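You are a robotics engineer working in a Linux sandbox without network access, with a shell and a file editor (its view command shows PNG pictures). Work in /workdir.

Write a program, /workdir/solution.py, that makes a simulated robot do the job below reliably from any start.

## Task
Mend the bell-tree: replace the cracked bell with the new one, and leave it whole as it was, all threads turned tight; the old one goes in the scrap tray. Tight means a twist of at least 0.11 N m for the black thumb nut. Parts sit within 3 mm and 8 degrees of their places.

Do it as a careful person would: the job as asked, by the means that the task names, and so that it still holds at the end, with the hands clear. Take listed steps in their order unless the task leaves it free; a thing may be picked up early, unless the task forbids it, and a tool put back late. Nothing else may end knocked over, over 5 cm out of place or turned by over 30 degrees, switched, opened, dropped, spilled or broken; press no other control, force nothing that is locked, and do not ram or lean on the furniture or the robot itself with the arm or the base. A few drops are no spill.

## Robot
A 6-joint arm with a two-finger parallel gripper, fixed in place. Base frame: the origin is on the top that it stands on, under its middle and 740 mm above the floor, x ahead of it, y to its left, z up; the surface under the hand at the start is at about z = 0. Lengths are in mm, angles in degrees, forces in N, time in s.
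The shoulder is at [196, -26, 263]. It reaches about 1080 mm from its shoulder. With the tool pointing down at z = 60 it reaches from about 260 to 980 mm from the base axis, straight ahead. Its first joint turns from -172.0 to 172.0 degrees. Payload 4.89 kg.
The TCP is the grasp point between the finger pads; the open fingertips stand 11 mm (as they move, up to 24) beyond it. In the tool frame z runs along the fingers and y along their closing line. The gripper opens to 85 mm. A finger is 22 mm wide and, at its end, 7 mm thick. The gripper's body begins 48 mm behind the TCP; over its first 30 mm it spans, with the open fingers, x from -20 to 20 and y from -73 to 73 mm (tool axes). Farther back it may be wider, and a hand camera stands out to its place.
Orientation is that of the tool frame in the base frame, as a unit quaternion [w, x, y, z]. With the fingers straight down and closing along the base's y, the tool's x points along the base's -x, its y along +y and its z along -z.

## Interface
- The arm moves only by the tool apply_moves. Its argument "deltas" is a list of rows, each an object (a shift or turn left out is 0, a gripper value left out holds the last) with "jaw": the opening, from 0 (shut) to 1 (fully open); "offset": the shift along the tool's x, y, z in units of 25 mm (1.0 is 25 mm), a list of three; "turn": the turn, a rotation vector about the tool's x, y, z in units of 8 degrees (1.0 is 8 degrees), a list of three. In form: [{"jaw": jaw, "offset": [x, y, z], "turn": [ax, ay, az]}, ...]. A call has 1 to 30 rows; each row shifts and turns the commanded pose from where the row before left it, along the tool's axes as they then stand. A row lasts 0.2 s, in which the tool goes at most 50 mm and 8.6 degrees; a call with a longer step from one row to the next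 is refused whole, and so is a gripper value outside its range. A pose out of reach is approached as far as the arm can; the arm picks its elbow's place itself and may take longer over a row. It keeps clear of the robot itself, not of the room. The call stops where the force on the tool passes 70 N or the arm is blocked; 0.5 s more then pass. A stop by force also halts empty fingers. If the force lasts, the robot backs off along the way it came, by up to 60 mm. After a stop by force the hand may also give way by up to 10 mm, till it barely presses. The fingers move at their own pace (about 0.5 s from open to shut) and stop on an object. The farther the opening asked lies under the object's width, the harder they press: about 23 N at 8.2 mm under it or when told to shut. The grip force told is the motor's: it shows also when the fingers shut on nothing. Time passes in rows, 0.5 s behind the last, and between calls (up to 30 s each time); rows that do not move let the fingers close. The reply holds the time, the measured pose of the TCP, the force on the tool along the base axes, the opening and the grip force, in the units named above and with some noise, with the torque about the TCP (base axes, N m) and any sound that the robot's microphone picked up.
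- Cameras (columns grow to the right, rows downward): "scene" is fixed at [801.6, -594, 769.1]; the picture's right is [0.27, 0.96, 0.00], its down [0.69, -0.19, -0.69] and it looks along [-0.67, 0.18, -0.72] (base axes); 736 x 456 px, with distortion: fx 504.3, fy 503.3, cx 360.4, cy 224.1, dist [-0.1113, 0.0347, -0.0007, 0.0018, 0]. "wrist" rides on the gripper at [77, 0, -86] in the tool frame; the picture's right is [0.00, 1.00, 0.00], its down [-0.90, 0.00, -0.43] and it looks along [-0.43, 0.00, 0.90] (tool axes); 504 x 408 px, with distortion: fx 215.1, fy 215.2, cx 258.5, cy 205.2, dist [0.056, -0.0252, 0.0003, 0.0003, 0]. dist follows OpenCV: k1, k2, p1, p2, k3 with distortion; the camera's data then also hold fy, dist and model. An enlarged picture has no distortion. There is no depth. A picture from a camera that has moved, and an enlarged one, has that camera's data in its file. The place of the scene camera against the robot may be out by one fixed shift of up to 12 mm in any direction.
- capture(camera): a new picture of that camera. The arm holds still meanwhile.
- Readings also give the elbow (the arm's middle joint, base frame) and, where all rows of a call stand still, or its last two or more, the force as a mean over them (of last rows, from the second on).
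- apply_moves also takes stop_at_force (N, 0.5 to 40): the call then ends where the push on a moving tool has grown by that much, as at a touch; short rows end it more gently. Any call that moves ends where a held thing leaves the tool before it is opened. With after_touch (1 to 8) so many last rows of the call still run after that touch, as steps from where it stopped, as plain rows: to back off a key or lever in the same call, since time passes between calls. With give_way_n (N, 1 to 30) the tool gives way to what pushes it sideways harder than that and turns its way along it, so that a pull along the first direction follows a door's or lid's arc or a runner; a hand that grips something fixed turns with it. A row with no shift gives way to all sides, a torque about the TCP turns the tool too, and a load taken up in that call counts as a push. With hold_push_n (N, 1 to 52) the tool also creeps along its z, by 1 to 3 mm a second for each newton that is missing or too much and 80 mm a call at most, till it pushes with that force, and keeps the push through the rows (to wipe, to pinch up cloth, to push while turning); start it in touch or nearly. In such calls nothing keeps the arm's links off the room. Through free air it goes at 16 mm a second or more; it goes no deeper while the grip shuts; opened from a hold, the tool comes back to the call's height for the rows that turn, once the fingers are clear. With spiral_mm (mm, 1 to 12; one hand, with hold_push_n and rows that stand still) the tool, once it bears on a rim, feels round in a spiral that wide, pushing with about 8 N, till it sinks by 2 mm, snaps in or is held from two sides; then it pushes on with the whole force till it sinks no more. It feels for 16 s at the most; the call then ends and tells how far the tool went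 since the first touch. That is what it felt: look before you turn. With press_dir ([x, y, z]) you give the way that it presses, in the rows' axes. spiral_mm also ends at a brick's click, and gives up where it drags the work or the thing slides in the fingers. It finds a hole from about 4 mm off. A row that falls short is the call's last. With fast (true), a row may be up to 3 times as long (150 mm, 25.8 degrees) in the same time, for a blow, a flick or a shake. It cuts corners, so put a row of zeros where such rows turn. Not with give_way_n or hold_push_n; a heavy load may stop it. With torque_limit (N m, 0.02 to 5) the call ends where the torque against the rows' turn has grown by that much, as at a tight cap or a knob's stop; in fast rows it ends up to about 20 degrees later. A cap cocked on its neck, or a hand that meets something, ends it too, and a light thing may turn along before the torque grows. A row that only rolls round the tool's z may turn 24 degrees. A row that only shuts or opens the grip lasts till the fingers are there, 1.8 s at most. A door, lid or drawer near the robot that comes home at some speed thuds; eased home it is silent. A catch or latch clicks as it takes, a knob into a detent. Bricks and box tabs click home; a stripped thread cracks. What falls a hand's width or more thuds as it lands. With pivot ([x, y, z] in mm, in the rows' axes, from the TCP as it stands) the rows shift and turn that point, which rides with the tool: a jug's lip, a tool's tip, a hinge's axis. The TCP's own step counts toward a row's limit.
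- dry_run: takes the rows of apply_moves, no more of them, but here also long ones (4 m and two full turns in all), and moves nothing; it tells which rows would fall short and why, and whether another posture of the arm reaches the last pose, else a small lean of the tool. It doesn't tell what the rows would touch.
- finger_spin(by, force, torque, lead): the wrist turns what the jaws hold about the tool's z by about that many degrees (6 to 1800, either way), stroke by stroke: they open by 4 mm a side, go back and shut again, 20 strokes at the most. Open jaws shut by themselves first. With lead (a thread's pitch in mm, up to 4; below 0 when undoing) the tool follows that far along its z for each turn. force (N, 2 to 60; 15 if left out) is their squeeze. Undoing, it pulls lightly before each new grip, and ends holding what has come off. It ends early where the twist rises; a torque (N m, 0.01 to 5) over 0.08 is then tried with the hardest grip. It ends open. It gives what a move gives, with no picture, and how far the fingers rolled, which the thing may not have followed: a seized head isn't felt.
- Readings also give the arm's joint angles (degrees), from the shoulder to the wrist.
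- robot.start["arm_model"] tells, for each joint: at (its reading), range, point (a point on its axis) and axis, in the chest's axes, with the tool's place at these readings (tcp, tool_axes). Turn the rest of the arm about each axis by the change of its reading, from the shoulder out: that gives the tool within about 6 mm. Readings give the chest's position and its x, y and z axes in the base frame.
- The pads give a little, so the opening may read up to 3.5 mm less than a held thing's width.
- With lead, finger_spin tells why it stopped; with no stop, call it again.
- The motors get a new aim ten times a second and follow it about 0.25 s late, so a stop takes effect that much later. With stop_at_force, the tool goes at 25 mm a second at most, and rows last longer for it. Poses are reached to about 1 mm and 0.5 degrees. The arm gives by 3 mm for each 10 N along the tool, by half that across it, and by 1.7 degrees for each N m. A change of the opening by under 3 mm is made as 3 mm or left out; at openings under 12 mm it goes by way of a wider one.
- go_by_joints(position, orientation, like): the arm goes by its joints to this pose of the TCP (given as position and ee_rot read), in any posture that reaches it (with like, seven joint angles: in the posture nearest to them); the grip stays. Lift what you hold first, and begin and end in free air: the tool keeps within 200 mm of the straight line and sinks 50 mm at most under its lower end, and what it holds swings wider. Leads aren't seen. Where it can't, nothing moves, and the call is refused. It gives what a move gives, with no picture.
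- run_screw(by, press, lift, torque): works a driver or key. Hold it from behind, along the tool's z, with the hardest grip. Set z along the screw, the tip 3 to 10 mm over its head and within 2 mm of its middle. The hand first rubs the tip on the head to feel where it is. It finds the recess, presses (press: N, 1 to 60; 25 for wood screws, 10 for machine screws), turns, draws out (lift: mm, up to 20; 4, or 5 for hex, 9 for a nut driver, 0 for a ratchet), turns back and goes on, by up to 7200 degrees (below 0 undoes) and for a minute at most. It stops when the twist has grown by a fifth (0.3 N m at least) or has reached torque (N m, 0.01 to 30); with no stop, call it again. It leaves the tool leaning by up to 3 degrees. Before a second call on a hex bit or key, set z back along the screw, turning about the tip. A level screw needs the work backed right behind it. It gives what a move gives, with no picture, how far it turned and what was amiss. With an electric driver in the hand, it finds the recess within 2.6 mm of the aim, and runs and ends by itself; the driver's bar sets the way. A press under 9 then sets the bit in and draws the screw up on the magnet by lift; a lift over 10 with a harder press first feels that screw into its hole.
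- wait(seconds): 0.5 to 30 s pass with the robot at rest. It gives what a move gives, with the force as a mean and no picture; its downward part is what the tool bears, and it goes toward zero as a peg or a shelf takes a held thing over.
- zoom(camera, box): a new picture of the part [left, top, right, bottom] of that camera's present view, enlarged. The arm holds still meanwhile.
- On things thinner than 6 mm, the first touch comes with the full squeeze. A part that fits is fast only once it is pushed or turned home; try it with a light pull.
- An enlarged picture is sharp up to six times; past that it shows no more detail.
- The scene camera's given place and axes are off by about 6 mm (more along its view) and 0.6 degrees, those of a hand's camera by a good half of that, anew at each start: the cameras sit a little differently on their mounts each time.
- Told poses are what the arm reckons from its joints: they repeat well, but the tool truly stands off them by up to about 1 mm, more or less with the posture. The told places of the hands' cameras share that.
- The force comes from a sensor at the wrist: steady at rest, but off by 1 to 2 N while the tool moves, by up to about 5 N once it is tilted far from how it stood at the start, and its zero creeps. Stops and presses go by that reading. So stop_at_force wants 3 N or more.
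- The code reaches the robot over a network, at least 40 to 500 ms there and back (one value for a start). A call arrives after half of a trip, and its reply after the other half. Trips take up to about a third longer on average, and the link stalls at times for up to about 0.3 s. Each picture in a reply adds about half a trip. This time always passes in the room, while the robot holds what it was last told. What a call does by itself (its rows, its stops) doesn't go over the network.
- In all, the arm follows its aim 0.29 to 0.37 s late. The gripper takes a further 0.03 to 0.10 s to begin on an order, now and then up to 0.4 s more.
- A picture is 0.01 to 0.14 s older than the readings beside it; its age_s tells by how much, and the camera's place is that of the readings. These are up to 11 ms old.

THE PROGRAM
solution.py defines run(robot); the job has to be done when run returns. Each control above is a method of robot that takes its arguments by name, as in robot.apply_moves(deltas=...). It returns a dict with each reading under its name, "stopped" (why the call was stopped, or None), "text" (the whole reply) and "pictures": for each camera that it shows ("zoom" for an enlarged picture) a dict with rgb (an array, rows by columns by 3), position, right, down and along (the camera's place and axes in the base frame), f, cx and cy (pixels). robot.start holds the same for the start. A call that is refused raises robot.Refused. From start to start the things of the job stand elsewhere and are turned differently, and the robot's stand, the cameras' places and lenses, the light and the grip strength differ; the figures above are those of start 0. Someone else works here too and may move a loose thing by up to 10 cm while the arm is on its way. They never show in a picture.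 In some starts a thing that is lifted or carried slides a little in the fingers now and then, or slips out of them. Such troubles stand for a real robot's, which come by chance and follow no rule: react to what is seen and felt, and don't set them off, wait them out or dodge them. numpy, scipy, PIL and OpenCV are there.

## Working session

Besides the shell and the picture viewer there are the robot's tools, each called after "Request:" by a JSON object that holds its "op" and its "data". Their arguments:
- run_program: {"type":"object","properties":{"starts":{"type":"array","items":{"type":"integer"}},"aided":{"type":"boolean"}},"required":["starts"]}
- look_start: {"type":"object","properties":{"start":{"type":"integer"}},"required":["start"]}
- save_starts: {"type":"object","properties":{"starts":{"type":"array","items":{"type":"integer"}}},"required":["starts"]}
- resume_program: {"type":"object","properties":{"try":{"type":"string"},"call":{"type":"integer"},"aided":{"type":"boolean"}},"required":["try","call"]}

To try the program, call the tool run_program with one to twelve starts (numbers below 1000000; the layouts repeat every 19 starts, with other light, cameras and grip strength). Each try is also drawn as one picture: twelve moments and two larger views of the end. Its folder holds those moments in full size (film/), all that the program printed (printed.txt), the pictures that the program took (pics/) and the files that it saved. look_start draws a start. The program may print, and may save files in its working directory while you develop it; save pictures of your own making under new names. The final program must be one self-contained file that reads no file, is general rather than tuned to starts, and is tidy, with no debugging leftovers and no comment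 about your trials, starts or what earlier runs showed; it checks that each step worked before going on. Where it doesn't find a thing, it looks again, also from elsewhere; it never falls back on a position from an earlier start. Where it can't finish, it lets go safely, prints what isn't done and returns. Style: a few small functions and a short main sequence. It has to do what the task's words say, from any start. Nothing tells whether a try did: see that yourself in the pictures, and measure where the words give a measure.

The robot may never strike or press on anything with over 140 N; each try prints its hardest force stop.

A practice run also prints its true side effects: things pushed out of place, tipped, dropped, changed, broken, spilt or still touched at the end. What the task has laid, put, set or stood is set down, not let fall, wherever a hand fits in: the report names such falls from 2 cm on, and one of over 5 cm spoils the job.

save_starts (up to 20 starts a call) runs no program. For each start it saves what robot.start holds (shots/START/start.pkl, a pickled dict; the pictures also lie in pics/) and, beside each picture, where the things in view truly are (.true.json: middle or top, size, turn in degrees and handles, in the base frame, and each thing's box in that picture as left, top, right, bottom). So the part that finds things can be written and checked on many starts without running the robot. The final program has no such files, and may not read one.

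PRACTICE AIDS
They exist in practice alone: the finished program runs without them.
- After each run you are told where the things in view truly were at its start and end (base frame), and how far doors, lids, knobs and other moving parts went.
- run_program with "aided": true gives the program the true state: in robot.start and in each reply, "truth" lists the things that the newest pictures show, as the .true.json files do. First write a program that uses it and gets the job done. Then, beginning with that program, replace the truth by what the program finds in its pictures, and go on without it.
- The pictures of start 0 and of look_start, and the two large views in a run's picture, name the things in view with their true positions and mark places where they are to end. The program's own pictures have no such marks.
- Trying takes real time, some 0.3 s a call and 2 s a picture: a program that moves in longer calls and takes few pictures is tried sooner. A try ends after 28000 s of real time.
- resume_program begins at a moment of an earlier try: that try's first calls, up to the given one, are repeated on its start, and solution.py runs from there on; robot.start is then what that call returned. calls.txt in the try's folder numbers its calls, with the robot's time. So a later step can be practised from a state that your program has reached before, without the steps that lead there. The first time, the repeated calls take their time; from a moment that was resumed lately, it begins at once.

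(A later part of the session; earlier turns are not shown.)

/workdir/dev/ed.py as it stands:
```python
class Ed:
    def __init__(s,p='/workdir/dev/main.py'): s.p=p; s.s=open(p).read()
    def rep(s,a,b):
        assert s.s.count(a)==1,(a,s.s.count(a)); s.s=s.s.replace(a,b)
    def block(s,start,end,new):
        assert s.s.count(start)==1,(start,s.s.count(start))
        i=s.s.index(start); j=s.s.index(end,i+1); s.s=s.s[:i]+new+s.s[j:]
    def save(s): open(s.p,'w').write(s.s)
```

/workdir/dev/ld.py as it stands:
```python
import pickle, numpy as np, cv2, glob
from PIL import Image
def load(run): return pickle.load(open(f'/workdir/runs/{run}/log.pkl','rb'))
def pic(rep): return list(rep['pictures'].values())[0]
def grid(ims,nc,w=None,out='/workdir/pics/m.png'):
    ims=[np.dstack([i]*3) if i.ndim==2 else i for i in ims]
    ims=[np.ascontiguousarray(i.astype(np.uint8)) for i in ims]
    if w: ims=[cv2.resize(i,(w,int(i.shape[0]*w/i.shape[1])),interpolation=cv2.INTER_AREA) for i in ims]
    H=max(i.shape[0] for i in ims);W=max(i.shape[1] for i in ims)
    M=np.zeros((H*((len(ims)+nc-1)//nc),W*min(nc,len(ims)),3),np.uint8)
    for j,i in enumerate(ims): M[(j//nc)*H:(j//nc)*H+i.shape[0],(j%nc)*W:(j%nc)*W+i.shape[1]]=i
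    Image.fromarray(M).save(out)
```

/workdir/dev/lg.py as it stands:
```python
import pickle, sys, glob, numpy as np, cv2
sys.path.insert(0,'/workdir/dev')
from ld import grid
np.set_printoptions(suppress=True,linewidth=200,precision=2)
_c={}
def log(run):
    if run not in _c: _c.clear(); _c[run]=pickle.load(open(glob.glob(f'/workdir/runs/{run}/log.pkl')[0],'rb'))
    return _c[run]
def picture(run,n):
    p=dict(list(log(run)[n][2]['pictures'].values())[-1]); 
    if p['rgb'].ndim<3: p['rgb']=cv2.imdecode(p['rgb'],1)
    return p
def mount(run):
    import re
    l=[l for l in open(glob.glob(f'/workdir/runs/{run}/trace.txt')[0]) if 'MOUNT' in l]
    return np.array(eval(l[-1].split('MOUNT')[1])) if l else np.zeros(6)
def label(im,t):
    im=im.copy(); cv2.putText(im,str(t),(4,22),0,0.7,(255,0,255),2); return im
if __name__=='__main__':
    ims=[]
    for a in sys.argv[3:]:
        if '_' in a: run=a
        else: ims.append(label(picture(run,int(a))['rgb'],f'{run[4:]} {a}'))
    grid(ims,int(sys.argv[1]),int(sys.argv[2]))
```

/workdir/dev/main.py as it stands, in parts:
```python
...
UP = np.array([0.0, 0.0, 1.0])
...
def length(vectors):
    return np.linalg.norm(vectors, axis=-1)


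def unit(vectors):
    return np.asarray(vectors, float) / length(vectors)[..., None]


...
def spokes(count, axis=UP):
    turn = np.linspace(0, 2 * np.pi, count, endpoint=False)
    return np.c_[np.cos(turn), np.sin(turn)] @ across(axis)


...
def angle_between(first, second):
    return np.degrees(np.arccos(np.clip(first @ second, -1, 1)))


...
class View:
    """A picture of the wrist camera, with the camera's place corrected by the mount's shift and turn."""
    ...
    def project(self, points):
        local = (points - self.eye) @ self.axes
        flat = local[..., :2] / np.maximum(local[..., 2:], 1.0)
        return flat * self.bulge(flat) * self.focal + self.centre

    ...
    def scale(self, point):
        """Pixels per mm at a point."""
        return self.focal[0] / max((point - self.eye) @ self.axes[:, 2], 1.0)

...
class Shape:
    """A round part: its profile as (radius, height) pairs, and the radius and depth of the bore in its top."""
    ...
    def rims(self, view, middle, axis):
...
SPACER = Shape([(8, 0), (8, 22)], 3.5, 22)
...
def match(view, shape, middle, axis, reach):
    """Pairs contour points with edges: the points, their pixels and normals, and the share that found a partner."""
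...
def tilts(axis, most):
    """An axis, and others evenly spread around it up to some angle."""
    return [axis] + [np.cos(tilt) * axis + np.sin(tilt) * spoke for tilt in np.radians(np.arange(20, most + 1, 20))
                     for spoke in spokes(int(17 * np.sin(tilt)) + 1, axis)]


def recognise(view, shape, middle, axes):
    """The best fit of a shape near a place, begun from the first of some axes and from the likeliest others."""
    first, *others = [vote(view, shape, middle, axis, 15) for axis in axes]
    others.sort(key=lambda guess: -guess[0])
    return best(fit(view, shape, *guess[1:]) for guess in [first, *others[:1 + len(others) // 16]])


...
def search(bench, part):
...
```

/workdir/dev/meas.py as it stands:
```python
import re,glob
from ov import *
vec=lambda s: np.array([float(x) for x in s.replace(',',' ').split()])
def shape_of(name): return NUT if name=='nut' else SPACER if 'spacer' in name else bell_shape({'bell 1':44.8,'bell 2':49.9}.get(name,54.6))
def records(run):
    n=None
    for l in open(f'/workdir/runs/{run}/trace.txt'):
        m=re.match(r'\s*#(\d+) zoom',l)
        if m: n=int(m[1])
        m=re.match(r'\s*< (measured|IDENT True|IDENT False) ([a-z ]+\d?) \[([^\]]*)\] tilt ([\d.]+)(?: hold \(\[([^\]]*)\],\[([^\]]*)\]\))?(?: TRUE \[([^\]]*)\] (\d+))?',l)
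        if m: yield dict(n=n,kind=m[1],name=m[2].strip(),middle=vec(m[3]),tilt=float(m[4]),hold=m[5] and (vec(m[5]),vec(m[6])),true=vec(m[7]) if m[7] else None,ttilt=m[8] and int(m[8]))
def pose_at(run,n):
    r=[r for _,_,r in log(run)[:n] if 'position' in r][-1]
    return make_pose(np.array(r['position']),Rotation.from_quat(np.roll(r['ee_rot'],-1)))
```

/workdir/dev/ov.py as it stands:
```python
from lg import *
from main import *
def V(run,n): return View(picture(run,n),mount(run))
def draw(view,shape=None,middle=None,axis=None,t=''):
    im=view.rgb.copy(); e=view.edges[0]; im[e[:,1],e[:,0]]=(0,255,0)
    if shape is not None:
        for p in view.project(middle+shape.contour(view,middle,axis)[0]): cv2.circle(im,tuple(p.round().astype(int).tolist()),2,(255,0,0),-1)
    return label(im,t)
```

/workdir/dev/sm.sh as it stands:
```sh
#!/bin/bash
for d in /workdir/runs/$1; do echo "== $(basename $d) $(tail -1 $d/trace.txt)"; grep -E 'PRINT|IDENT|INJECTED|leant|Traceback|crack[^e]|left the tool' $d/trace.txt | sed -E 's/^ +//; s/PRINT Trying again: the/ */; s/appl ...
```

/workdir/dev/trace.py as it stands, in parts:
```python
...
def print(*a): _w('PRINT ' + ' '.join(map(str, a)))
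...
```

Request:
{"op": "run_program", "data": {"starts": [3,5,10,16], "aided": true}}

```text
start 3: the program ran to its end; ended at 1938 s after 1137 calls; force stops 0; side effects: none; picture: runs/015_start3/film.png
truly, at the start (base frame, mm): bell tree stand middle [329.0, -450.0, 97.0], turned 130.0 degrees; brass bell middle [329.0, -450.0, 52.0], turned 130.0 degrees; brass bell middle [329.0, -450.0, 75.0], turned 130.0 degrees; brass bell middle [329.0, -450.0, 99.0], turned 130.0 degrees; new bell middle [43.0, -346.0, 23.0], turned -14.0 degrees; brass bell middle [329.0, -450.0, 147.0], turned 130.0 degrees; brass bell middle [329.0, -450.0, 171.0], turned 130.0 degrees; black thumb nut middle [329.0, -450.0, 190.0], turned 130.0 degrees; cracked bell middle [329.0, -450.0, 123.0], turned 130.0 degrees; scrap tray top [389.0, -626.0, 4.0], turned 127.0 degrees
truly, at the end (base frame, mm): bell tree stand middle [329.0, -450.0, 97.0], turned 130.0 degrees; brass bell middle [329.0, -450.0, 52.0], turned 130.0 degrees; brass bell middle [329.0, -450.0, 75.0], turned 130.0 degrees; brass bell middle [329.0, -450.0, 99.0], turned 130.0 degrees; new bell middle [328.0, -450.0, 123.0], turned -2.0 degrees; brass bell middle [329.0, -450.0, 147.0], turned 174.0 degrees; brass bell middle [329.0, -450.0, 171.0], turned 120.0 degrees; black thumb nut middle [329.0, -450.0, 190.0], turned 84.0 degrees; cracked bell middle [389.0, -626.0, 15.0], turned 85.0 degrees; scrap tray top [389.0, -626.0, 4.0], turned 127.0 degrees; scrap tray middle [389.0, -626.0, 13.0], turned 127.0 degrees; felted board middle [110.0, -343.0, 6.0], turned 135.0 degrees

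start 5: the program ran to its end; ended at 1700 s after 775 calls; force stops 0; side effects: none; picture: runs/015_start5/film.png
truly, at the start (base frame, mm): bell tree stand middle [266.0, -456.0, 97.0], turned 132.0 degrees; brass bell middle [266.0, -456.0, 52.0], turned 132.0 degrees; brass bell middle [266.0, -456.0, 75.0], turned 132.0 degrees; brass bell middle [266.0, -456.0, 99.0], turned 132.0 degrees; new bell middle [0.0, -435.0, 19.0], turned 24.0 degrees; brass bell middle [266.0, -456.0, 147.0], turned 132.0 degrees; brass bell middle [266.0, -456.0, 171.0], turned 132.0 degrees; black thumb nut middle [266.0, -456.0, 190.0], turned 132.0 degrees; cracked bell middle [266.0, -456.0, 123.0], turned 132.0 degrees; scrap tray top [372.0, -679.0, 4.0], turned 127.0 degrees
truly, at the end (base frame, mm): bell tree stand middle [266.0, -457.0, 97.0], turned 134.0 degrees; brass bell middle [267.0, -457.0, 52.0], turned 134.0 degrees; brass bell middle [267.0, -457.0, 76.0], turned 134.0 degrees; brass bell middle [267.0, -457.0, 99.0], turned 134.0 degrees; new bell middle [267.0, -457.0, 123.0], turned -4.0 degrees; steel spacer middle [266.0, -457.0, 145.0], turned -27.0 degrees; brass bell middle [267.0, -456.0, 147.0], turned 174.0 degrees; steel spacer middle [267.0, -456.0, 169.0], turned 19.0 degrees; brass bell middle [266.0, -457.0, 171.0], turned 149.0 degrees; black thumb nut middle [266.0, -457.0, 196.0], turned -169.0 degrees; cracked bell middle [371.0, -682.0, 15.0], turned -92.0 degrees; scrap tray top [372.0, -679.0, 4.0], turned 127.0 degrees; felted board middle [74.0, -378.0, 6.0], turned 135.0 degrees; scrap tray middle [372.0, -679.0, 13.0], turned 127.0 degrees; bell tree leaflet middle [-129.0, -543.0, 133.0], turned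 133.0 degrees

start 10: the program ran to its end; ended at 1516 s after 843 calls; force stops 0; side effects: none; picture: runs/015_start10/film.png
truly, at the start (base frame, mm): bell tree stand middle [542.0, -252.0, 97.0], turned -167.0 degrees; brass bell middle [542.0, -252.0, 52.0], turned -167.0 degrees; brass bell middle [542.0, -252.0, 75.0], turned -167.0 degrees; brass bell middle [542.0, -252.0, 99.0], turned -167.0 degrees; new bell middle [266.0, -250.0, 23.0], turned 143.0 degrees; brass bell middle [542.0, -252.0, 147.0], turned -167.0 degrees; brass bell middle [542.0, -252.0, 171.0], turned -167.0 degrees; black thumb nut middle [542.0, -252.0, 190.0], turned -167.0 degrees; cracked bell middle [542.0, -252.0, 123.0], turned -167.0 degrees; scrap tray top [718.0, -217.0, 4.0], turned 177.0 degrees; felted board middle [302.0, -210.0, 6.0], turned -177.0 degrees; bell tree leaflet middle [175.0, -422.0, 133.0], turned -177.0 degrees
truly, at the end (base frame, mm): bell tree stand middle [542.0, -252.0, 97.0], turned -167.0 degrees; brass bell middle [542.0, -252.0, 52.0], turned -167.0 degrees; brass bell middle [542.0, -252.0, 76.0], turned -167.0 degrees; brass bell middle [542.0, -252.0, 99.0], turned -167.0 degrees; new bell middle [542.0, -251.0, 123.0], turned 144.0 degrees; brass bell middle [541.0, -251.0, 147.0], turned -160.0 degrees; steel spacer middle [541.0, -251.0, 169.0], turned -99.0 degrees; brass bell middle [585.0, -61.0, 11.0], turned -177.0 degrees; black thumb nut middle [503.0, -75.0, 8.0], turned -157.0 degrees; cracked bell middle [730.0, -237.0, 15.0], turned -110.0 degrees; scrap tray top [729.0, -239.0, 4.0], turned -174.0 degrees; scrap tray middle [729.0, -239.0, 13.0], turned -174.0 degrees; felted board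 middle [302.0, -210.0, 6.0], turned -177.0 degrees; red synthesizer lead middle [1015.0, -246.0, 10.0]

start 16: the program ran to its end; ended at 1004 s after 510 calls; force stops 0; side effects: none; picture: runs/015_start16/film.png
truly, at the start (base frame, mm): bell tree stand middle [568.0, -239.0, 97.0], turned -136.0 degrees; brass bell middle [568.0, -239.0, 52.0], turned -136.0 degrees; brass bell middle [568.0, -239.0, 75.0], turned -136.0 degrees; brass bell middle [568.0, -239.0, 99.0], turned -136.0 degrees; new bell middle [299.0, -243.0, 23.0], turned 91.0 degrees; brass bell middle [568.0, -239.0, 147.0], turned -136.0 degrees; brass bell middle [568.0, -239.0, 171.0], turned -136.0 degrees; black thumb nut middle [568.0, -239.0, 190.0], turned -136.0 degrees; cracked bell middle [568.0, -239.0, 123.0], turned -136.0 degrees; scrap tray top [736.0, -212.0, 4.0], turned 177.0 degrees; bell tree leaflet middle [251.0, -443.0, 133.0], turned -170.0 degrees
truly, at the end (base frame, mm): bell tree stand middle [568.0, -239.0, 97.0], turned -136.0 degrees; brass bell middle [567.0, -240.0, 52.0], turned -136.0 degrees; brass bell middle [567.0, -240.0, 75.0], turned -136.0 degrees; brass bell middle [567.0, -240.0, 99.0], turned -136.0 degrees; new bell middle [568.0, -239.0, 123.0], turned 91.0 degrees; brass bell middle [567.0, -240.0, 147.0], turned -174.0 degrees; brass bell middle [568.0, -240.0, 171.0], turned -122.0 degrees; black thumb nut middle [568.0, -239.0, 190.0], turned -124.0 degrees; cracked bell middle [735.0, -213.0, 15.0], turned -140.0 degrees; scrap tray top [736.0, -212.0, 4.0], turned 177.0 degrees; scrap tray middle [736.0, -212.0, 13.0], turned 177.0 degrees; felted board middle [320.0, -215.0, 6.0], turned -180.0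 degrees
```

```bash
cd /workdir && dev/sm.sh '015*' 90 | cut -c1-1500
```

```text
== 015_start10 cpu 110
 True new bell [265 -248 22] tilt 0 TRUE [266, -250, 23] 0| * bell 1 was LAID at 135.| True bell 1 [463 -130 20] tilt 41 TRUE [465, -130, 11] 180| * spacer 1 was LAID at 75.| False spacer 1 [543 -176 22] tilt 84 TRUE [543, -177, 8] 90| False spacer 1 [543 -176 22] tilt 84 TRUE [543, -177, 8] 90| False spacer 1 [543 -176 22] tilt 84 TRUE [543, -177, 8] 90| False spacer 1 [543 -176 22] tilt 84 TRUE [543, -177, 8] 90| False spacer 1 [543 -176 22] tilt 84 TRUE [543, -177, 8] 90| False spacer 1 [543 -176 22] tilt 84 TRUE [543, -177, 8] 90| False spacer 1 [543 -176 22] tilt 84 TRUE [543, -177, 8] 90| False spacer 1 [543 -176 22] tilt 84 TRUE [543, -177, 8] 90| False spacer 1 [543 -176 22] tilt 84 TRUE [543, -177, 8] 90| False spacer 1 [543 -176 22] tilt 84 TRUE [543, -177, 8] 90| False spacer 1 [543 -176 22] tilt 84 TRUE [543, -177, 8] 90| False spacer 1 [543 -176 22] tilt 84 TRUE [543, -177, 8] 90| False spacer 1 [543 -176 22] tilt 84 TRUE [543, -177, 8] 90| False spacer 1 [543 -176 22] tilt 84 TRUE [543, -177, 8] 90| False spacer 1 [543 -176 22] tilt 84 TRUE [543, -177, 8] 90| False spacer 1 [543 -176 22] tilt 84 TRUE [543, -177, 8] 90| True spacer 1 [544 -171 21] tilt 90 TRUE [543, -177, 8] 90
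#268 t615 p[608,-358,88] INJ| * bell 2 slip.| True bell 2 [603 -359 8] tilt 0 TRUE [603, -362, 11] 0| * spacer 2 was LAID at 66.| True spacer 2 [503 -194 10] tilt 90 TRUE [504, -195, 8] 90| * new bell slip.| True new bell [262 -246 22] tilt 0 TRUE [264, -248, 23] 0| * bell 1 caught on something.| False bell 1 [543 -251 216] tilt 1 TRUE [542, -252, 147] 0| True bell 1 [546 -265 185] tilt 45 TRUE [542, -252, 147] 0| * fingers did not get the bell 1.| False bell 1 [549 -260 164] tilt 29 TRUE [541, -251, 147] 0| False bell 1 [549 -260 164] tilt 29 TRUE [541, -251, 147] 0| True bell 1 [677 -245 18] tilt 180 TRUE [678, -246, 15] 180
#595 apply_ t1121 p[683,-238,47] F[1,-0,0] w2  stopped in row 2: the held thing left the t| * fingers did not get the bell 1.| True bell 1 [694 -258 18] tilt 180 TRUE [695, -259, 15] 180
#622 apply_ t1162 p[703,-254,47] F[1,-1,0] w2  stopped in row 2: the held thing left the t| * fingers did not get the bell 1.| True bell 1 [704 -277 17] tilt 180 TRUE [704, -279, 15] 180| * bell 1 needs another grip.| * bell 1 is not where it should be.| True bell 1 [396 -193 14] tilt 180 TRUE [397, -194, 11] 180| * bell 1 needs another grip.| * bell 1 is not where it should be.| True bell 1 [555 -151 19] tilt 41 TRUE [558, -151, 11] 180| * bell 1 needs another grip.| True bell 1 [431 -191 14] tilt 180 TRUE [432, -192, 11] 180| * bell 1 needs another grip.
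#766 t1400 p[496,-154,240] INJ| * bell 1 slip.| True bell 1 [394 -68 13] tilt 180 TRUE [394, -70, 11] 180| * bell 1 needs another grip.| * bell 1 is not where it should be.| True bell 1 [550 -131 13] tilt 180 TRUE [551, -132, 11] 180| * bell 1 needs another grip.|PRINT The bell-tree is not mended: the bell 1 could not be brought to its place.|PRINT Not done: thread the bell 1.|PRINT Not done: fasten the nut.|
== 015_start16 cpu 67
 True new bell [298 -244 23] tilt 0 TRUE [299, -243, 23] 0| * spacer 1 was LAID at 75.| True spacer 1 [515 -187 10] tilt 90 TRUE [516, -187, 8] 90| * spacer 2 was LAID at 66.| True spacer 2 [593 -170 17] tilt 40 TRUE [592, -174, 8] 90
#216 t475 p[607,-223,242] INJ| * spacer 2 slip.| False spacer 2 [610 -226 221] tilt 58 TRUE [567, -239, 121] 0| False spacer 2 [610 -226 221] tilt 58 TRUE [567, -239, 121] 0| False spacer 2 [610 -226 221] tilt 58 TRUE [498, -59, 11] 0| False spacer 2 [610 -226 221] tilt 58 TRUE [498, -59, 11] 0| False spacer 2 [610 -226 221] tilt 58 TRUE [498, -59, 11] 0| False spacer 2 [610 -226 221] tilt 58 TRUE [498, -59, 11] 0| False spacer 2 [610 -226 221] tilt 58 TRUE [498, -59, 11] 0| False spacer 2 [610 -226 221] tilt 58 TRUE [498, -59, 11] 0| False spacer 2 [610 -226 221] tilt 58 TRUE [498, -59, 11] 0| False spacer 2 [610 -226 221] tilt 58 TRUE [498, -59, 11] 0| False spacer 2 [610 -226 221] tilt 58 TRUE [498, -59, 11] 0| False spacer 2 [610 -226 221] tilt 58 TRUE [498, -59, 11] 0| False spacer 2 [610 -226 221] tilt 58 TRUE [498, -59, 11] 0| False spacer 2 [610 -226 221] tilt 58 TRUE [498, -59, 11] 0| True spacer 2 [606 72 13] tilt 90 TRUE [607, 71, 8] 90
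#385 t695 p[642,-45,205] INJ| * bell 2 slip.| True bell 2 [638 -48 9] tilt 0 TRUE [640, -49, 11] 0| True nut [567 -239 190] tilt 0 TRUE [568, -239, 190] 0|
== 015_start3 cpu 312
 True new bell [43 -345 22] tilt 0 TRUE [43, -346, 23] 0| * bell 1 was LAID at 100.| True bell 1 [414 -370 13] tilt 180 TRUE [415, -369, 11] 180
#132 t361 p[391,-350,240] INJ| * bell 1 slip.| True bell 1 [323 -200 10] tilt 0 TRUE [322, -201, 11] 0| * spacer 1 was LAID at 110.| False spacer 1 [358 -344 22] tilt 84 TRUE [358, -343, 8] 90| False spacer 1 [358 -344 22] tilt 84| False spacer 1 [358 -344 22] tilt 84| False spacer 1 [358 -344 22] tilt 84| False spacer 1 [358 -344 22] tilt 84 TRUE [358, -343, 8] 90| False spacer 1 [358 -344 22] tilt 84| False spacer 1 [358 -344 22] tilt 84| False spacer 1 [358 -344 22] tilt 84| False spacer 1 [358 -344 22] tilt 84| False spacer 1 [358 -344 22] tilt 84| False spacer 1 [358 -344 22] tilt 84| False spacer 1 [358 -344 22] tilt 84| False spacer 1 [358 -344 22] tilt 84| False spacer 1 [358 -344 22] tilt 84| False spacer 1 [358 -344 22] tilt 84| False spacer 1 [358 -344 22] tilt 84| False spacer 1 [358 -344 22] tilt 84| False spacer 1 [358 -344 22] tilt 84| False spacer 1 [358 -344 22] tilt 84| False spacer 1 [358 -344 22] tilt 84| False spacer 1 [358 -344 22] tilt 84 TRUE [358, -343, 8] 90| * spacer 1 is not to be seen.| False spacer 1 [358 -344 22] tilt 84 TRUE [358, -343, 8] 90| False spacer 1 [358 -344 22] tilt 84| False spacer 1 [358 -344 22] tilt 84| False spacer 1 [358 -344 22] tilt 84| False spacer 1 [358 -344 22] tilt 84| False spacer 1 [358 -344 22] tilt 84| False spacer 1 [358 -344 22] tilt 84| False spacer 1 [358 -344 22] tilt 84| False spacer 1 [358 -344 22] tilt 84| False spacer 1 [358 -344 22] tilt 84| False spacer 1 [358 -344 22] tilt 84| False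 spacer 1 [358 -344 22]
#504 t887 p[369,-328,99] INJ| * bell 2 slip.| True bell 2 [371 -316 11] tilt 180 TRUE [371, -316, 11] 180| * bell 2 is not where it should be.| True bell 2 [514 -374 8] tilt 0 TRUE [513, -375, 11] 0| * spacer 2 was LAID at 75.| False spacer 2 [349 -378 23] tilt 84 TRUE [347, -375, 8] 90| False spacer 2 [349 -378 23] tilt 84 TRUE [480, -490, 11] 0| False spacer 2 [349 -378 23] tilt 84 TRUE [480, -490, 11] 0| False spacer 2 [349 -378 23] tilt 84 TRUE [480, -490, 11] 0| False spacer 2 [349 -378 23] tilt 84 TRUE [480, -490, 11] 0| False spacer 2 [349 -378 23] tilt 84 TRUE [480, -490, 11] 0| False spacer 2 [349 -378 23] tilt 84 TRUE [480, -490, 11] 0| False spacer 2 [349 -378 23] tilt 84 TRUE [480, -490, 11] 0| False spacer 2 [349 -378 23] tilt 84 TRUE [480, -490, 11] 0| False spacer 2 [349 -378 23] tilt 84 TRUE [480, -490, 11] 0| False spacer 2 [349 -378 23] tilt 84 TRUE [480, -490, 11] 0| False spacer 2 [349 -378 23] tilt 84 TRUE [347, -375, 8] 90| False spacer 2 [349 -378 23] tilt 84 TRUE [480, -490, 11] 0| False spacer 2 [349 -378 23] tilt 84 TRUE [480, -490, 11] 0| False spacer 2 [349 -378 23] tilt 84 TRUE [480, -490, 11] 0| False spacer 2 [349 -378 23] tilt 84 TRUE [480, -490, 11] 0| False spacer 2 [349 -378 23] tilt 84 TRUE [480, -490, 11] 0| False spacer 2 [349 -378 23] tilt 84 TRUE [347, -375, 8] 90| False spacer 2 [349 -378 23] tilt 84 TRUE [480, -490, 11] 0| * spacer 2 is not to be seen.| False spacer 2 [349 -378 23] tilt 84 TRUE [347, -375, 8] 90| False spacer 2 [349 -
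#930 t1503 p[145,-382,239] INJ| * new bell slip.| True new bell [101 -346 21] tilt 0 TRUE [101, -347, 23] 0| * nut is not where it should be.| True nut [424 -294 10] tilt 0 TRUE [424, -293, 8] 0| True nut [329 -450 190] tilt 0 TRUE [329, -450, 190] 0|
== 015_start5 cpu 55
 True new bell [0 -435 18] tilt 17 TRUE [0, -435, 19] 17| * spacer 1 was LAID at 75.| True spacer 1 [309 -391 14] tilt 90 TRUE [307, -390, 8] 90| * spacer 2 was LAID at 110.| True spacer 2 [208 -553 12] tilt 90 TRUE [210, -551, 8] 90| * bell 2 is not where it should be.| True bell 2 [438 -542 9] tilt 0 TRUE [436, -542, 11] 0
#415 t741 p[273,-458,236] INJ| * nut slip.| True nut [265 -457 197] tilt 0 TRUE [266, -456, 196] 0| * nut did not come off: the twist at the wrist rose to the torque asked for.| True nut [265 -457 197] tilt 0 TRUE [266, -456, 196] 0| * nut did not come off: the twist at the wrist rose to the torque asked for.| True nut [265 -457 197] tilt 0 TRUE [266, -456, 196] 0| * nut did not come off: the twist at the wrist rose to the torque asked for.| True nut [265 -457 196] tilt 0 TRUE [266, -456, 196] 0| * nut did not come off: the twist at the wrist rose to the torque asked for.| True nut [265 -457 197] tilt 0 TRUE [266, -456, 196] 0| * nut did not come off: the twist at the wrist rose to the torque asked for.| True nut [265 -457 197] tilt 0 TRUE [266, -456, 196] 0| * nut did not come off: the twist at the wrist rose to the torque asked for.| True nut [265 -457 197] tilt 0 TRUE [266, -456, 196] 0| * nut did not come off: the twist at the wrist rose to the torque asked for.| True nut [265 -457 197] tilt 0 TRUE [266, -456, 196] 0| * nut did not come off: the twist at the wrist rose to the torque asked for.| True nut [265 -457 197] tilt 0 TRUE [266, -456, 196] 0| * nut did not come off: the twist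 at the wrist rose to the torque asked for.| True nut [265 -457 197] tilt 0 TRUE [266, -456, 196] 0| * nut did not come off: the twist at the wrist rose to the torque asked for.| True nut [265 -457 197] tilt 0 TRUE [266, -456, 196] 0| * nut did not come off: the twist at the wrist rose to the t
```

```bash
cd /workdir && cat > dev/sm.py <<'E'
import sys,re,glob
for d in sorted(glob.glob('/workdir/runs/'+sys.argv[1])):
    T=open(d+'/trace.txt').read().split('\n'); out=[]; f=0; n=0
    for l in T:
        l=l.strip(); m=re.match(r'#(\d+)',l)
        if m: n=m[1]
        if 'IDENT False' in l: f+=1
        elif 'IDENT True' in l:
            m=re.search(r'True (.*) \[(.*)\] tilt ([\d.]+)(?: TRUE \[(.*)\] (\d+))?',l); p=[float(x) for x in m[2].split()]
            err=m[4] and (max(abs(a-float(b)) for a,b in zip(p,m[4].split(',')))>7 or abs(float(m[3])-int(m[5]))>8)
            if f or err or float(m[3])>25 or (p[2]>40 and m[1]!='nut'): out.append(f"(#{n} {f'{f}F ' if f else ''}z{p[2]:.0f} t{float(m[3]):.0f}{f' TRUE {m[4]} t{m[5]}' if err else ''})")
            f=0
        elif 'PRINT' in l:
            t=l.replace('PRINT ','').replace('Trying again: the ','').replace(' slipped out of the fingers',' slip').replace(' is not where it should be',' gone').replace(' needs another grip',' regrip').rstrip('.')[:70]
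            out.append(f"#{n} {f'{f}F ' if f else ''}{t}"); f=0
        elif 'INJECTED' in l: out.append('inj')
        elif 'leant' in l or 'Traceback' in l or re.search('crack[^e]',l): out.append(f'#{n} !!{l[-60:]}')
    print('==',d.split('/')[-1],T[-2],' '.join(out)[:int(sys.argv[2]) if len(sys.argv)>2 else 900])
E
cat > dev/tr.sh <<'E'
#!/bin/bash
# tr.sh run from to [grep]
awk -v a=$2 -v b=$3 '{ if (match($0,/^ *#[0-9]+/)) { n=$1; sub("#","",n) } if (n+0>=a && n+0<=b) print }' /workdir/runs/$1/trace.txt | grep -E "${4:-.}" | sed -E 's/ +/ /g; s/hardest.*stops so far: [0-9]+//; s/apply_ //; s/(\.[0-9])[0-9]+/\1/g' | cut -c1-${5:-130}
E
chmod +x dev/tr.sh; dev/tr.sh 015_start5 412 490 'finger|INJ' 220; python dev/sm.py 015_start10 1500
```

```text
 #415 t741 p[273.3,-458.9,236.3] F[-0.3,0.8,-0.6] w0.0 INJECTED (calls +1): the held thing left the tool
 ! thread: Mishap('the nut slipped out of the fingers')
 ! fasten: Mishap('the nut slipped out of the fingers')
 PRINT Trying again: the nut slipped out of the fingers.
 #442 finger t838 p[265.4,-456.5,218.7] F[0.2,0.3,-0.2] w43.2 fingers rolled: -481.0 ; strokes: 8 ; stopped: the twist at the wrist rose to the torque asked for
 #471 finger t912 p[265.9,-457.0,218.1] F[0.2,0.4,-0.6] w43.2 fingers rolled: -245.0 ; strokes: 5 ; stopped: the twist at the wrist rose to the torque asked for
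== 015_start10 cpu 110 #94 bell 1 was LAID at 135 (#114 z20 t41 TRUE 465, -130, 11 t180) #148 spacer 1 was LAID at 75 (#234 16F z22 t90 TRUE 543, -177, 8 t90) inj #268 bell 2 slip #319 spacer 2 was LAID at 66 (#339 z11 t90) #384 new bell slip #526 bell 1 caught on something (#546 1F z185 t45 TRUE 542, -252, 147 t0) #562 fingers did not get the bell 1 (#588 2F z18 t180) #595 fingers did not get the bell 1 (#615 z18 t180) #622 fingers did not get the bell 1 (#642 z18 t180) #651 bell 1 regrip #661 bell 1 gone (#681 z14 t180) #689 bell 1 regrip #699 bell 1 gone (#719 z20 t41 TRUE 558, -151, 11 t180) #728 bell 1 regrip (#754 z14 t180) #763 bell 1 regrip inj #766 bell 1 slip (#786 z13 t180) #794 bell 1 regrip #804 bell 1 gone (#824 z14 t180) #832 bell 1 regrip #832 The bell-tree is not mended: the bell 1 could not be brought to its pl #832 Not done: thread the bell 1 #832 Not done: fasten the nut
```

```bash
cd /workdir && grep -E '#[0-9]+ finger' runs/015_start5/trace.txt | sed -E 's/ +/ /g; s/F\[[^ ]* //; s/stopped.*//' | tail -13 | cut -c1-100; dev/tr.sh 015_start10 505 527 '#|measured'; grep -o 'TRUE.*' /dev/null; python - <<'E'
import sys; sys.path.insert(0,'/workdir/dev')
from lg import *
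o=[]
for n,(name,k,r) in enumerate(log('015_start5')):
    if n>415 and r.get('pictures'):
        t=[(t['centre'],t['yaw'],t['tilt']) for t in r['truth'] if 'nut' in t['name']]
        if t and (not o or o[-1]!=t[0]): o.append(t[0])
print(o)
E
```

```text
 #442 finger t838 p[265.4,-456.5,218.7] w43.2 fingers rolled: -481.0 ; strokes: 8 ; 
 #471 finger t912 p[265.9,-457.0,218.1] w43.2 fingers rolled: -245.0 ; strokes: 5 ; 
 #499 finger t983 p[265.9,-457.1,218.3] w43.2 fingers rolled: -245.0 ; strokes: 5 ; 
 #526 finger t1053 p[265.6,-456.5,217.6] w43.2 fingers rolled: -245.0 ; strokes: 5 ; 
 #552 finger t1121 p[265.7,-456.7,217.7] w43.2 fingers rolled: -244.0 ; strokes: 5 ; 
 #579 finger t1201 p[265.8,-456.8,218.2] w42.5 fingers rolled: -218.0 ; strokes: 6 ; 
 #608 finger t1283 p[265.7,-456.6,218.8] w43.2 fingers rolled: -245.0 ; strokes: 6 ; 
 #634 finger t1351 p[265.8,-456.8,217.7] w43.2 fingers rolled: -243.0 ; strokes: 5 ; 
 #660 finger t1428 p[265.6,-456.8,218.4] w42.5 fingers rolled: -218.0 ; strokes: 6 ; 
 #686 finger t1470 p[266.0,-456.8,217.9] w43.2 fingers rolled: -36.0 ; strokes: 2 ; 
 #712 finger t1539 p[265.8,-457.0,218.2] w42.7 fingers rolled: -243.0 ; strokes: 5 ; 
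 #741 finger t1611 p[266.1,-457.0,218.5] w43.2 fingers rolled: -245.0 ; strokes: 5 ; 
 #770 finger t1694 p[266.7,-457.4,218.4] w42.5 fingers rolled: -218.0 ; strokes: 6 ; 
 #506 t999 p[605.1,-73.5,67.4] F[0.7,-0.5,-0.3] w84.7 
 #507 zoom
 < measured bell 1 [593.8 -69.9 22.8] tilt 23.1 TRUE [592, -70, 11] 180
 #509 t1002 p[620.7,-74.5,69.6] F[0.3,0.1,-0.3] w84.7 
 #510 zoom
 < measured bell 1 [595.1 -70.0 19.4] tilt 40.5 TRUE [592, -70, 11] 180
 #512 t1004 p[606.5,-71.8,69.8] F[0.3,-0.1,0.1] w84.7 
 #513 zoom
 < measured bell 1 [593.6 -69.6 22.9] tilt 23.2 TRUE [592, -70, 11] 180
 #514 t1007 p[606.4,-71.7,69.9] F[0.2,-0.3,-0.2] w58.8 
 #515 t1009 p[604.9,-71.8,33.0] F[-0.3,-0.5,0.5] w58.8 G 
 #516 t1012 p[605.0,-72.0,33.3] F[-0.3,-0.6,0.2] w45.1 
 #517 t1013 p[605.5,-71.4,48.1] F[0.2,-0.4,-0.9] w45.1 G 
 #518 zoom
 < measured bell 1 [594.1 -69.1 37.7] tilt 23.1 hold ([1.1 0.8 18.2],[0.4 -0.0 -0.8]) TRUE [590, -68, 26] 179
 #520 t1018 p[550.6,-253.7,235.6] F[-0.5,0.6,2.5] w45.1 
 #521 zoom
 < measured bell 1 [541.9 -251.0 219.7] tilt 0.2 hold ([0.6 0.9 16.8],[0.4 0.0 -0.9]) TRUE [545, -252, 209] 156
 #522 t1020 p[550.5,-254.0,235.5] F[-0.9,-0.6,-1.0] w44.9 G stopped in row 2: TOUCH
 #523 t1021 p[550.6,-254.2,231.6] F[0.1,-0.3,0.4] w44.9 G stopped in row 3: TOUCH
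 #524 t1023 p[550.6,-254.2,231.6] F[-0.7,-0.5,0.1] w61.2 heard: thud
 #525 t1025 p[550.5,-254.1,271.4] F[0.0,0.0,-0.5] w61.2 
 #526 t1026 p[550.5,-254.1,271.3] F[-0.3,-0.3,-0.6] w85.2 
 #527 t1028 p[550.5,-254.1,271.3] F[-0.1,-0.2,-0.7] w85.2 
[([266.0, -456.0, 196.0], -171.0, 0), ([266.0, -456.0, 196.0], -170.0, 0), ([266.0, -456.0, 196.0], -172.0, 0), ([266.0, -456.0, 196.0], -169.0, 0), ([266.0, -456.0, 196.0], -171.0, 0), ([266.0, -456.0, 196.0], -168.0, 0), ([266.0, -456.0, 196.0], -169.0, 0), ([266.0, -456.0, 196.0], -170.0, 0), ([266.0, -456.0, 196.0], -168.0, 0), ([266.0, -457.0, 196.0], -170.0, 0)]
```

```bash
cd /workdir/dev && python - <<'E'
from meas import *
ims=[]
for run in ('015_start10','015_start16','015_start3','015_start5'):
    c={0:0,1:0}
    for n,(name,k,r) in enumerate(log(run)):
        if name!='zoom': continue
        t=[t for t in r['truth'] if 'spacer' in t['name'] and t['tilt']==90 and t['centre'][2]<12]
        if not t: continue
        v=V(run,n); m=np.array(t[0]['centre']); s=v.scale(m); u,w=v.project(m).astype(int); h=int(30*s)
        if s>5 or min(u,w,504-u,408-w)<h: continue
        kind=int(s>2); c[kind]+=1
        if c[kind]>(2,3)[kind]: continue
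        a=cv2.resize(v.rgb[w-h:w+h,u-h:u+h],(150,150),interpolation=cv2.INTER_NEAREST); b=cv2.resize(draw(v)[w-h:w+h,u-h:u+h],(150,150),interpolation=cv2.INTER_AREA)
        ims.append(np.hstack([label(a,f'{run[9:]}:{n}'),b]))
grid(ims,5)
E
```

```text
(no output)
```

View /workdir/pics/m.png

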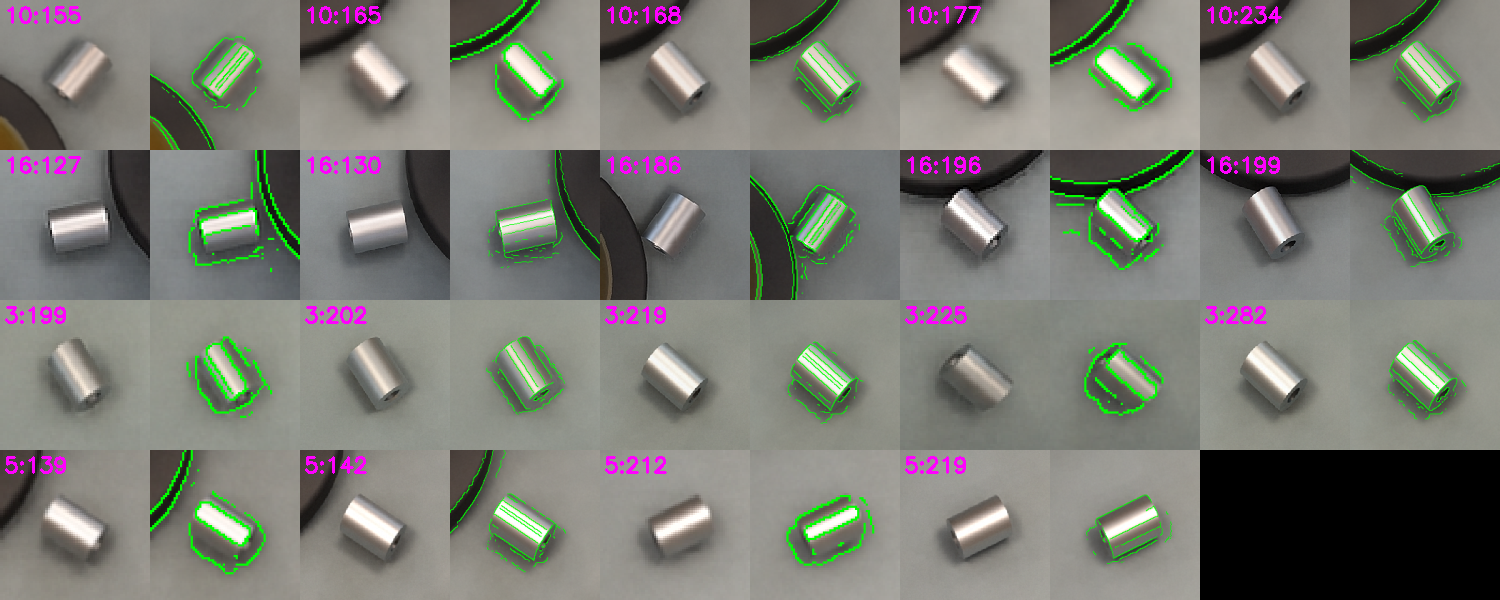

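```bash
cd /workdir/dev && python - <<'E'
from ed import Ed
e=Ed()
e.block('class Shape:','    def extent','''class Shape:
    """A round part: its profile as (radius, height) pairs, the radii of the rims on its ends, and its bore's depth."""

    def __init__(self, profile, top=(), bottom=(), depth=0.0):
        self.profile, self.top, self.bottom, self.depth = np.array(profile, float), top, bottom, depth
        self.radius, self.height = self.profile.max(0)

''')
e.block('    def rims(self','    def contour','''    def rims(self, view, middle, axis):
        """Yields the rims on the end that faces the camera, and what shows of the bore's far rim."""
        facing = unit(view.eye - middle) @ axis
        radii, out = (self.top, axis) if facing > 0 else (self.bottom, -axis)
        ring, end = spokes(36, axis), self.height / 2 * out
        for radius in radii if abs(facing) > 0.2 else ():
            yield end + radius * ring, np.ones(36, bool)
        if self.depth and facing > 0.8:
            rim = end - self.depth * out + radii[0] * ring
            sight = view.eye - middle - rim
            yield rim, length(rim + sight * self.depth / (sight @ out)[:, None] - end) < radii[0] - 0.3

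''')
e.rep("Shape([(radius, 0), *shoulder], 3.5, 2)","Shape([(radius, 0), *shoulder], [3.5], [radius - 2.5, radius], 2)")
e.rep("(13.1, 15)], 3.3, 15)","(13.1, 15)], [3.3], [3.3], 15)")
e.rep("(8, 22)], 3.5, 22)","(8, 22)], [3.5, 8], [3.5, 8], 22)")
e.rep("(2.07, 8)], 2.07)","(2.07, 8)], [2.07])")
e.save()
E
cat > mkid.py <<'E'
from meas import *
import sys
D=[]
for d in sorted(sum([glob.glob('/workdir/runs/'+a) for a in sys.argv[1:]],[])):
    run=d.split('/')[-1]; cur=None; mt=mount(run)
    for l in open(d+'/trace.txt'):
        m=re.match(r'\s*> identify ([a-z ]+\d?) \[([^\]]*)\]',l)
        if m: cur=(m[1].strip(),vec(m[2]))
        m=re.match(r'\s*#(\d+) zoom',l)
        if m and cur:
            n=int(m[1]); key={'nut': 'nut', 'spa': 'spacer', 'bel': 'brass', 'new': 'new', 'cra': 'cracked'}[cur[0][:3]]
            sh=shape_of(cur[0])
            t=[t for t in log(run)[n][2].get('truth',[]) if key in t['name'] and length((t['centre']-cur[1])[:2])<18 and abs(t['centre'][2]-cur[1][2])<16]
            D.append(dict(run=run,n=n,name=cur[0],place=cur[1],pic=list(log(run)[n][2]['pictures'].values())[0],mount=mt,true=t and (np.array(t[0]['centre']),t[0]['tilt']))); cur=None
pickle.dump(D,open('/workdir/dev/ident.pkl','wb')); print(len(D),sum(bool(d['true']) for d in D))
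E
python mkid.py '014*' '015*'
cat > evid.py <<'E'
from meas import *
import main
D=pickle.load(open('/workdir/dev/ident.pkl','rb'))
def view(d): return View({**d['pic'],'rgb':cv2.imdecode(d['pic']['rgb'],1)},d['mount'])
if __name__=='__main__':
    out=[];neg=[]
    for i,d in enumerate(D):
        sh=shape_of(d['name']); s,m,a=recognise(view(d),sh,d['place'],tilts(UP,100 if sh is SPACER else 180)); t=angle_between(a,UP)
        if d['true']:
            e=m-d['true'][0]
            if s<0.85 or abs(t-d['true'][1])>4 or length(e)>6: out.append(f"{i}:{d['name'][:3]} {s:.2f} t{t:.0f}/{d['true'][1]} e{length(e[:2]):.0f},{e[2]:.0f}")
        else: neg.append((round(float(s),2),i,d['name'][:3],int(m[2]-d['place'][2])))
    print(' | '.join(out)); print(len(neg),sorted(neg)[::-1][:14])
E
time python evid.py
```

```text
214 86
0:new 0.83 t0/0 e1,-0 | 5:spa 0.84 t1/0 e1,1 | 7:new 0.86 t20/20 e3,-7 | 8:nut 1.00 t169/0 e1,7 | 10:bel 0.80 t18/0 e5,-4 | 18:spa 1.00 t22/0 e6,-4 | 19:spa 0.99 t22/0 e7,-6 | 20:spa 1.00 t22/0 e7,-5 | 23:nut 1.00 t169/0 e2,8 | 25:new 0.84 t1/0 e2,-1 | 27:spa 0.59 t90/90 e1,0 | 43:spa 0.47 t80/90 e3,4 | 45:spa 0.78 t92/90 e1,3 | 46:new 0.82 t1/0 e2,-1 | 59:new 0.83 t0/0 e2,0 | 60:spa 0.82 t84/90 e1,1 | 61:spa 0.74 t89/90 e2,-0 | 79:new 0.79 t0/0 e0,-1 | 82:spa 0.51 t95/90 e3,7 | 86:spa 0.52 t91/90 e1,0 | 102:spa 0.74 t91/90 e1,-0 | 103:spa 0.50 t93/90 e1,2 | 118:spa 0.65 t66/90 e4,5 | 122:spa 0.60 t79/90 e2,-1 | 132:spa 0.78 t91/90 e1,1 | 136:spa 0.65 t91/90 e1,1 | 153:spa 0.56 t100/90 e5,13 | 155:spa 0.73 t91/90 e1,-1 | 173:spa 0.72 t91/90 e1,0 | 176:spa 0.68 t91/90 e1,-0 | 193:spa 0.79 t91/90 e1,0 | 194:new 0.79 t1/0 e0,-1 | 195:nut 0.98 t170/0 e1,8 | 198:spa 0.74 t83/90 e3,5 | 199:spa 0.72 t86/90 e3,4
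128 [(0.67, 47, 'bel', -7), (0.62, 49, 'bel', 0), (0.57, 172, 'spa', 7), (0.57, 50, 'bel', -1), (0.56, 190, 'spa', 5), (0.56, 75, 'spa', -6), (0.55, 48, 'bel', -3), (0.54, 181, 'spa', 3), (0.54, 141, 'spa', -2), (0.54, 108, 'spa', -1), (0.54, 73, 'spa', -1), (0.53, 184, 'spa', 0), (0.53, 179, 'spa', 0), (0.53, 148, 'spa', -2)]
real	4m55.717s
user	4m50.534s
sys	0m0.795s
```

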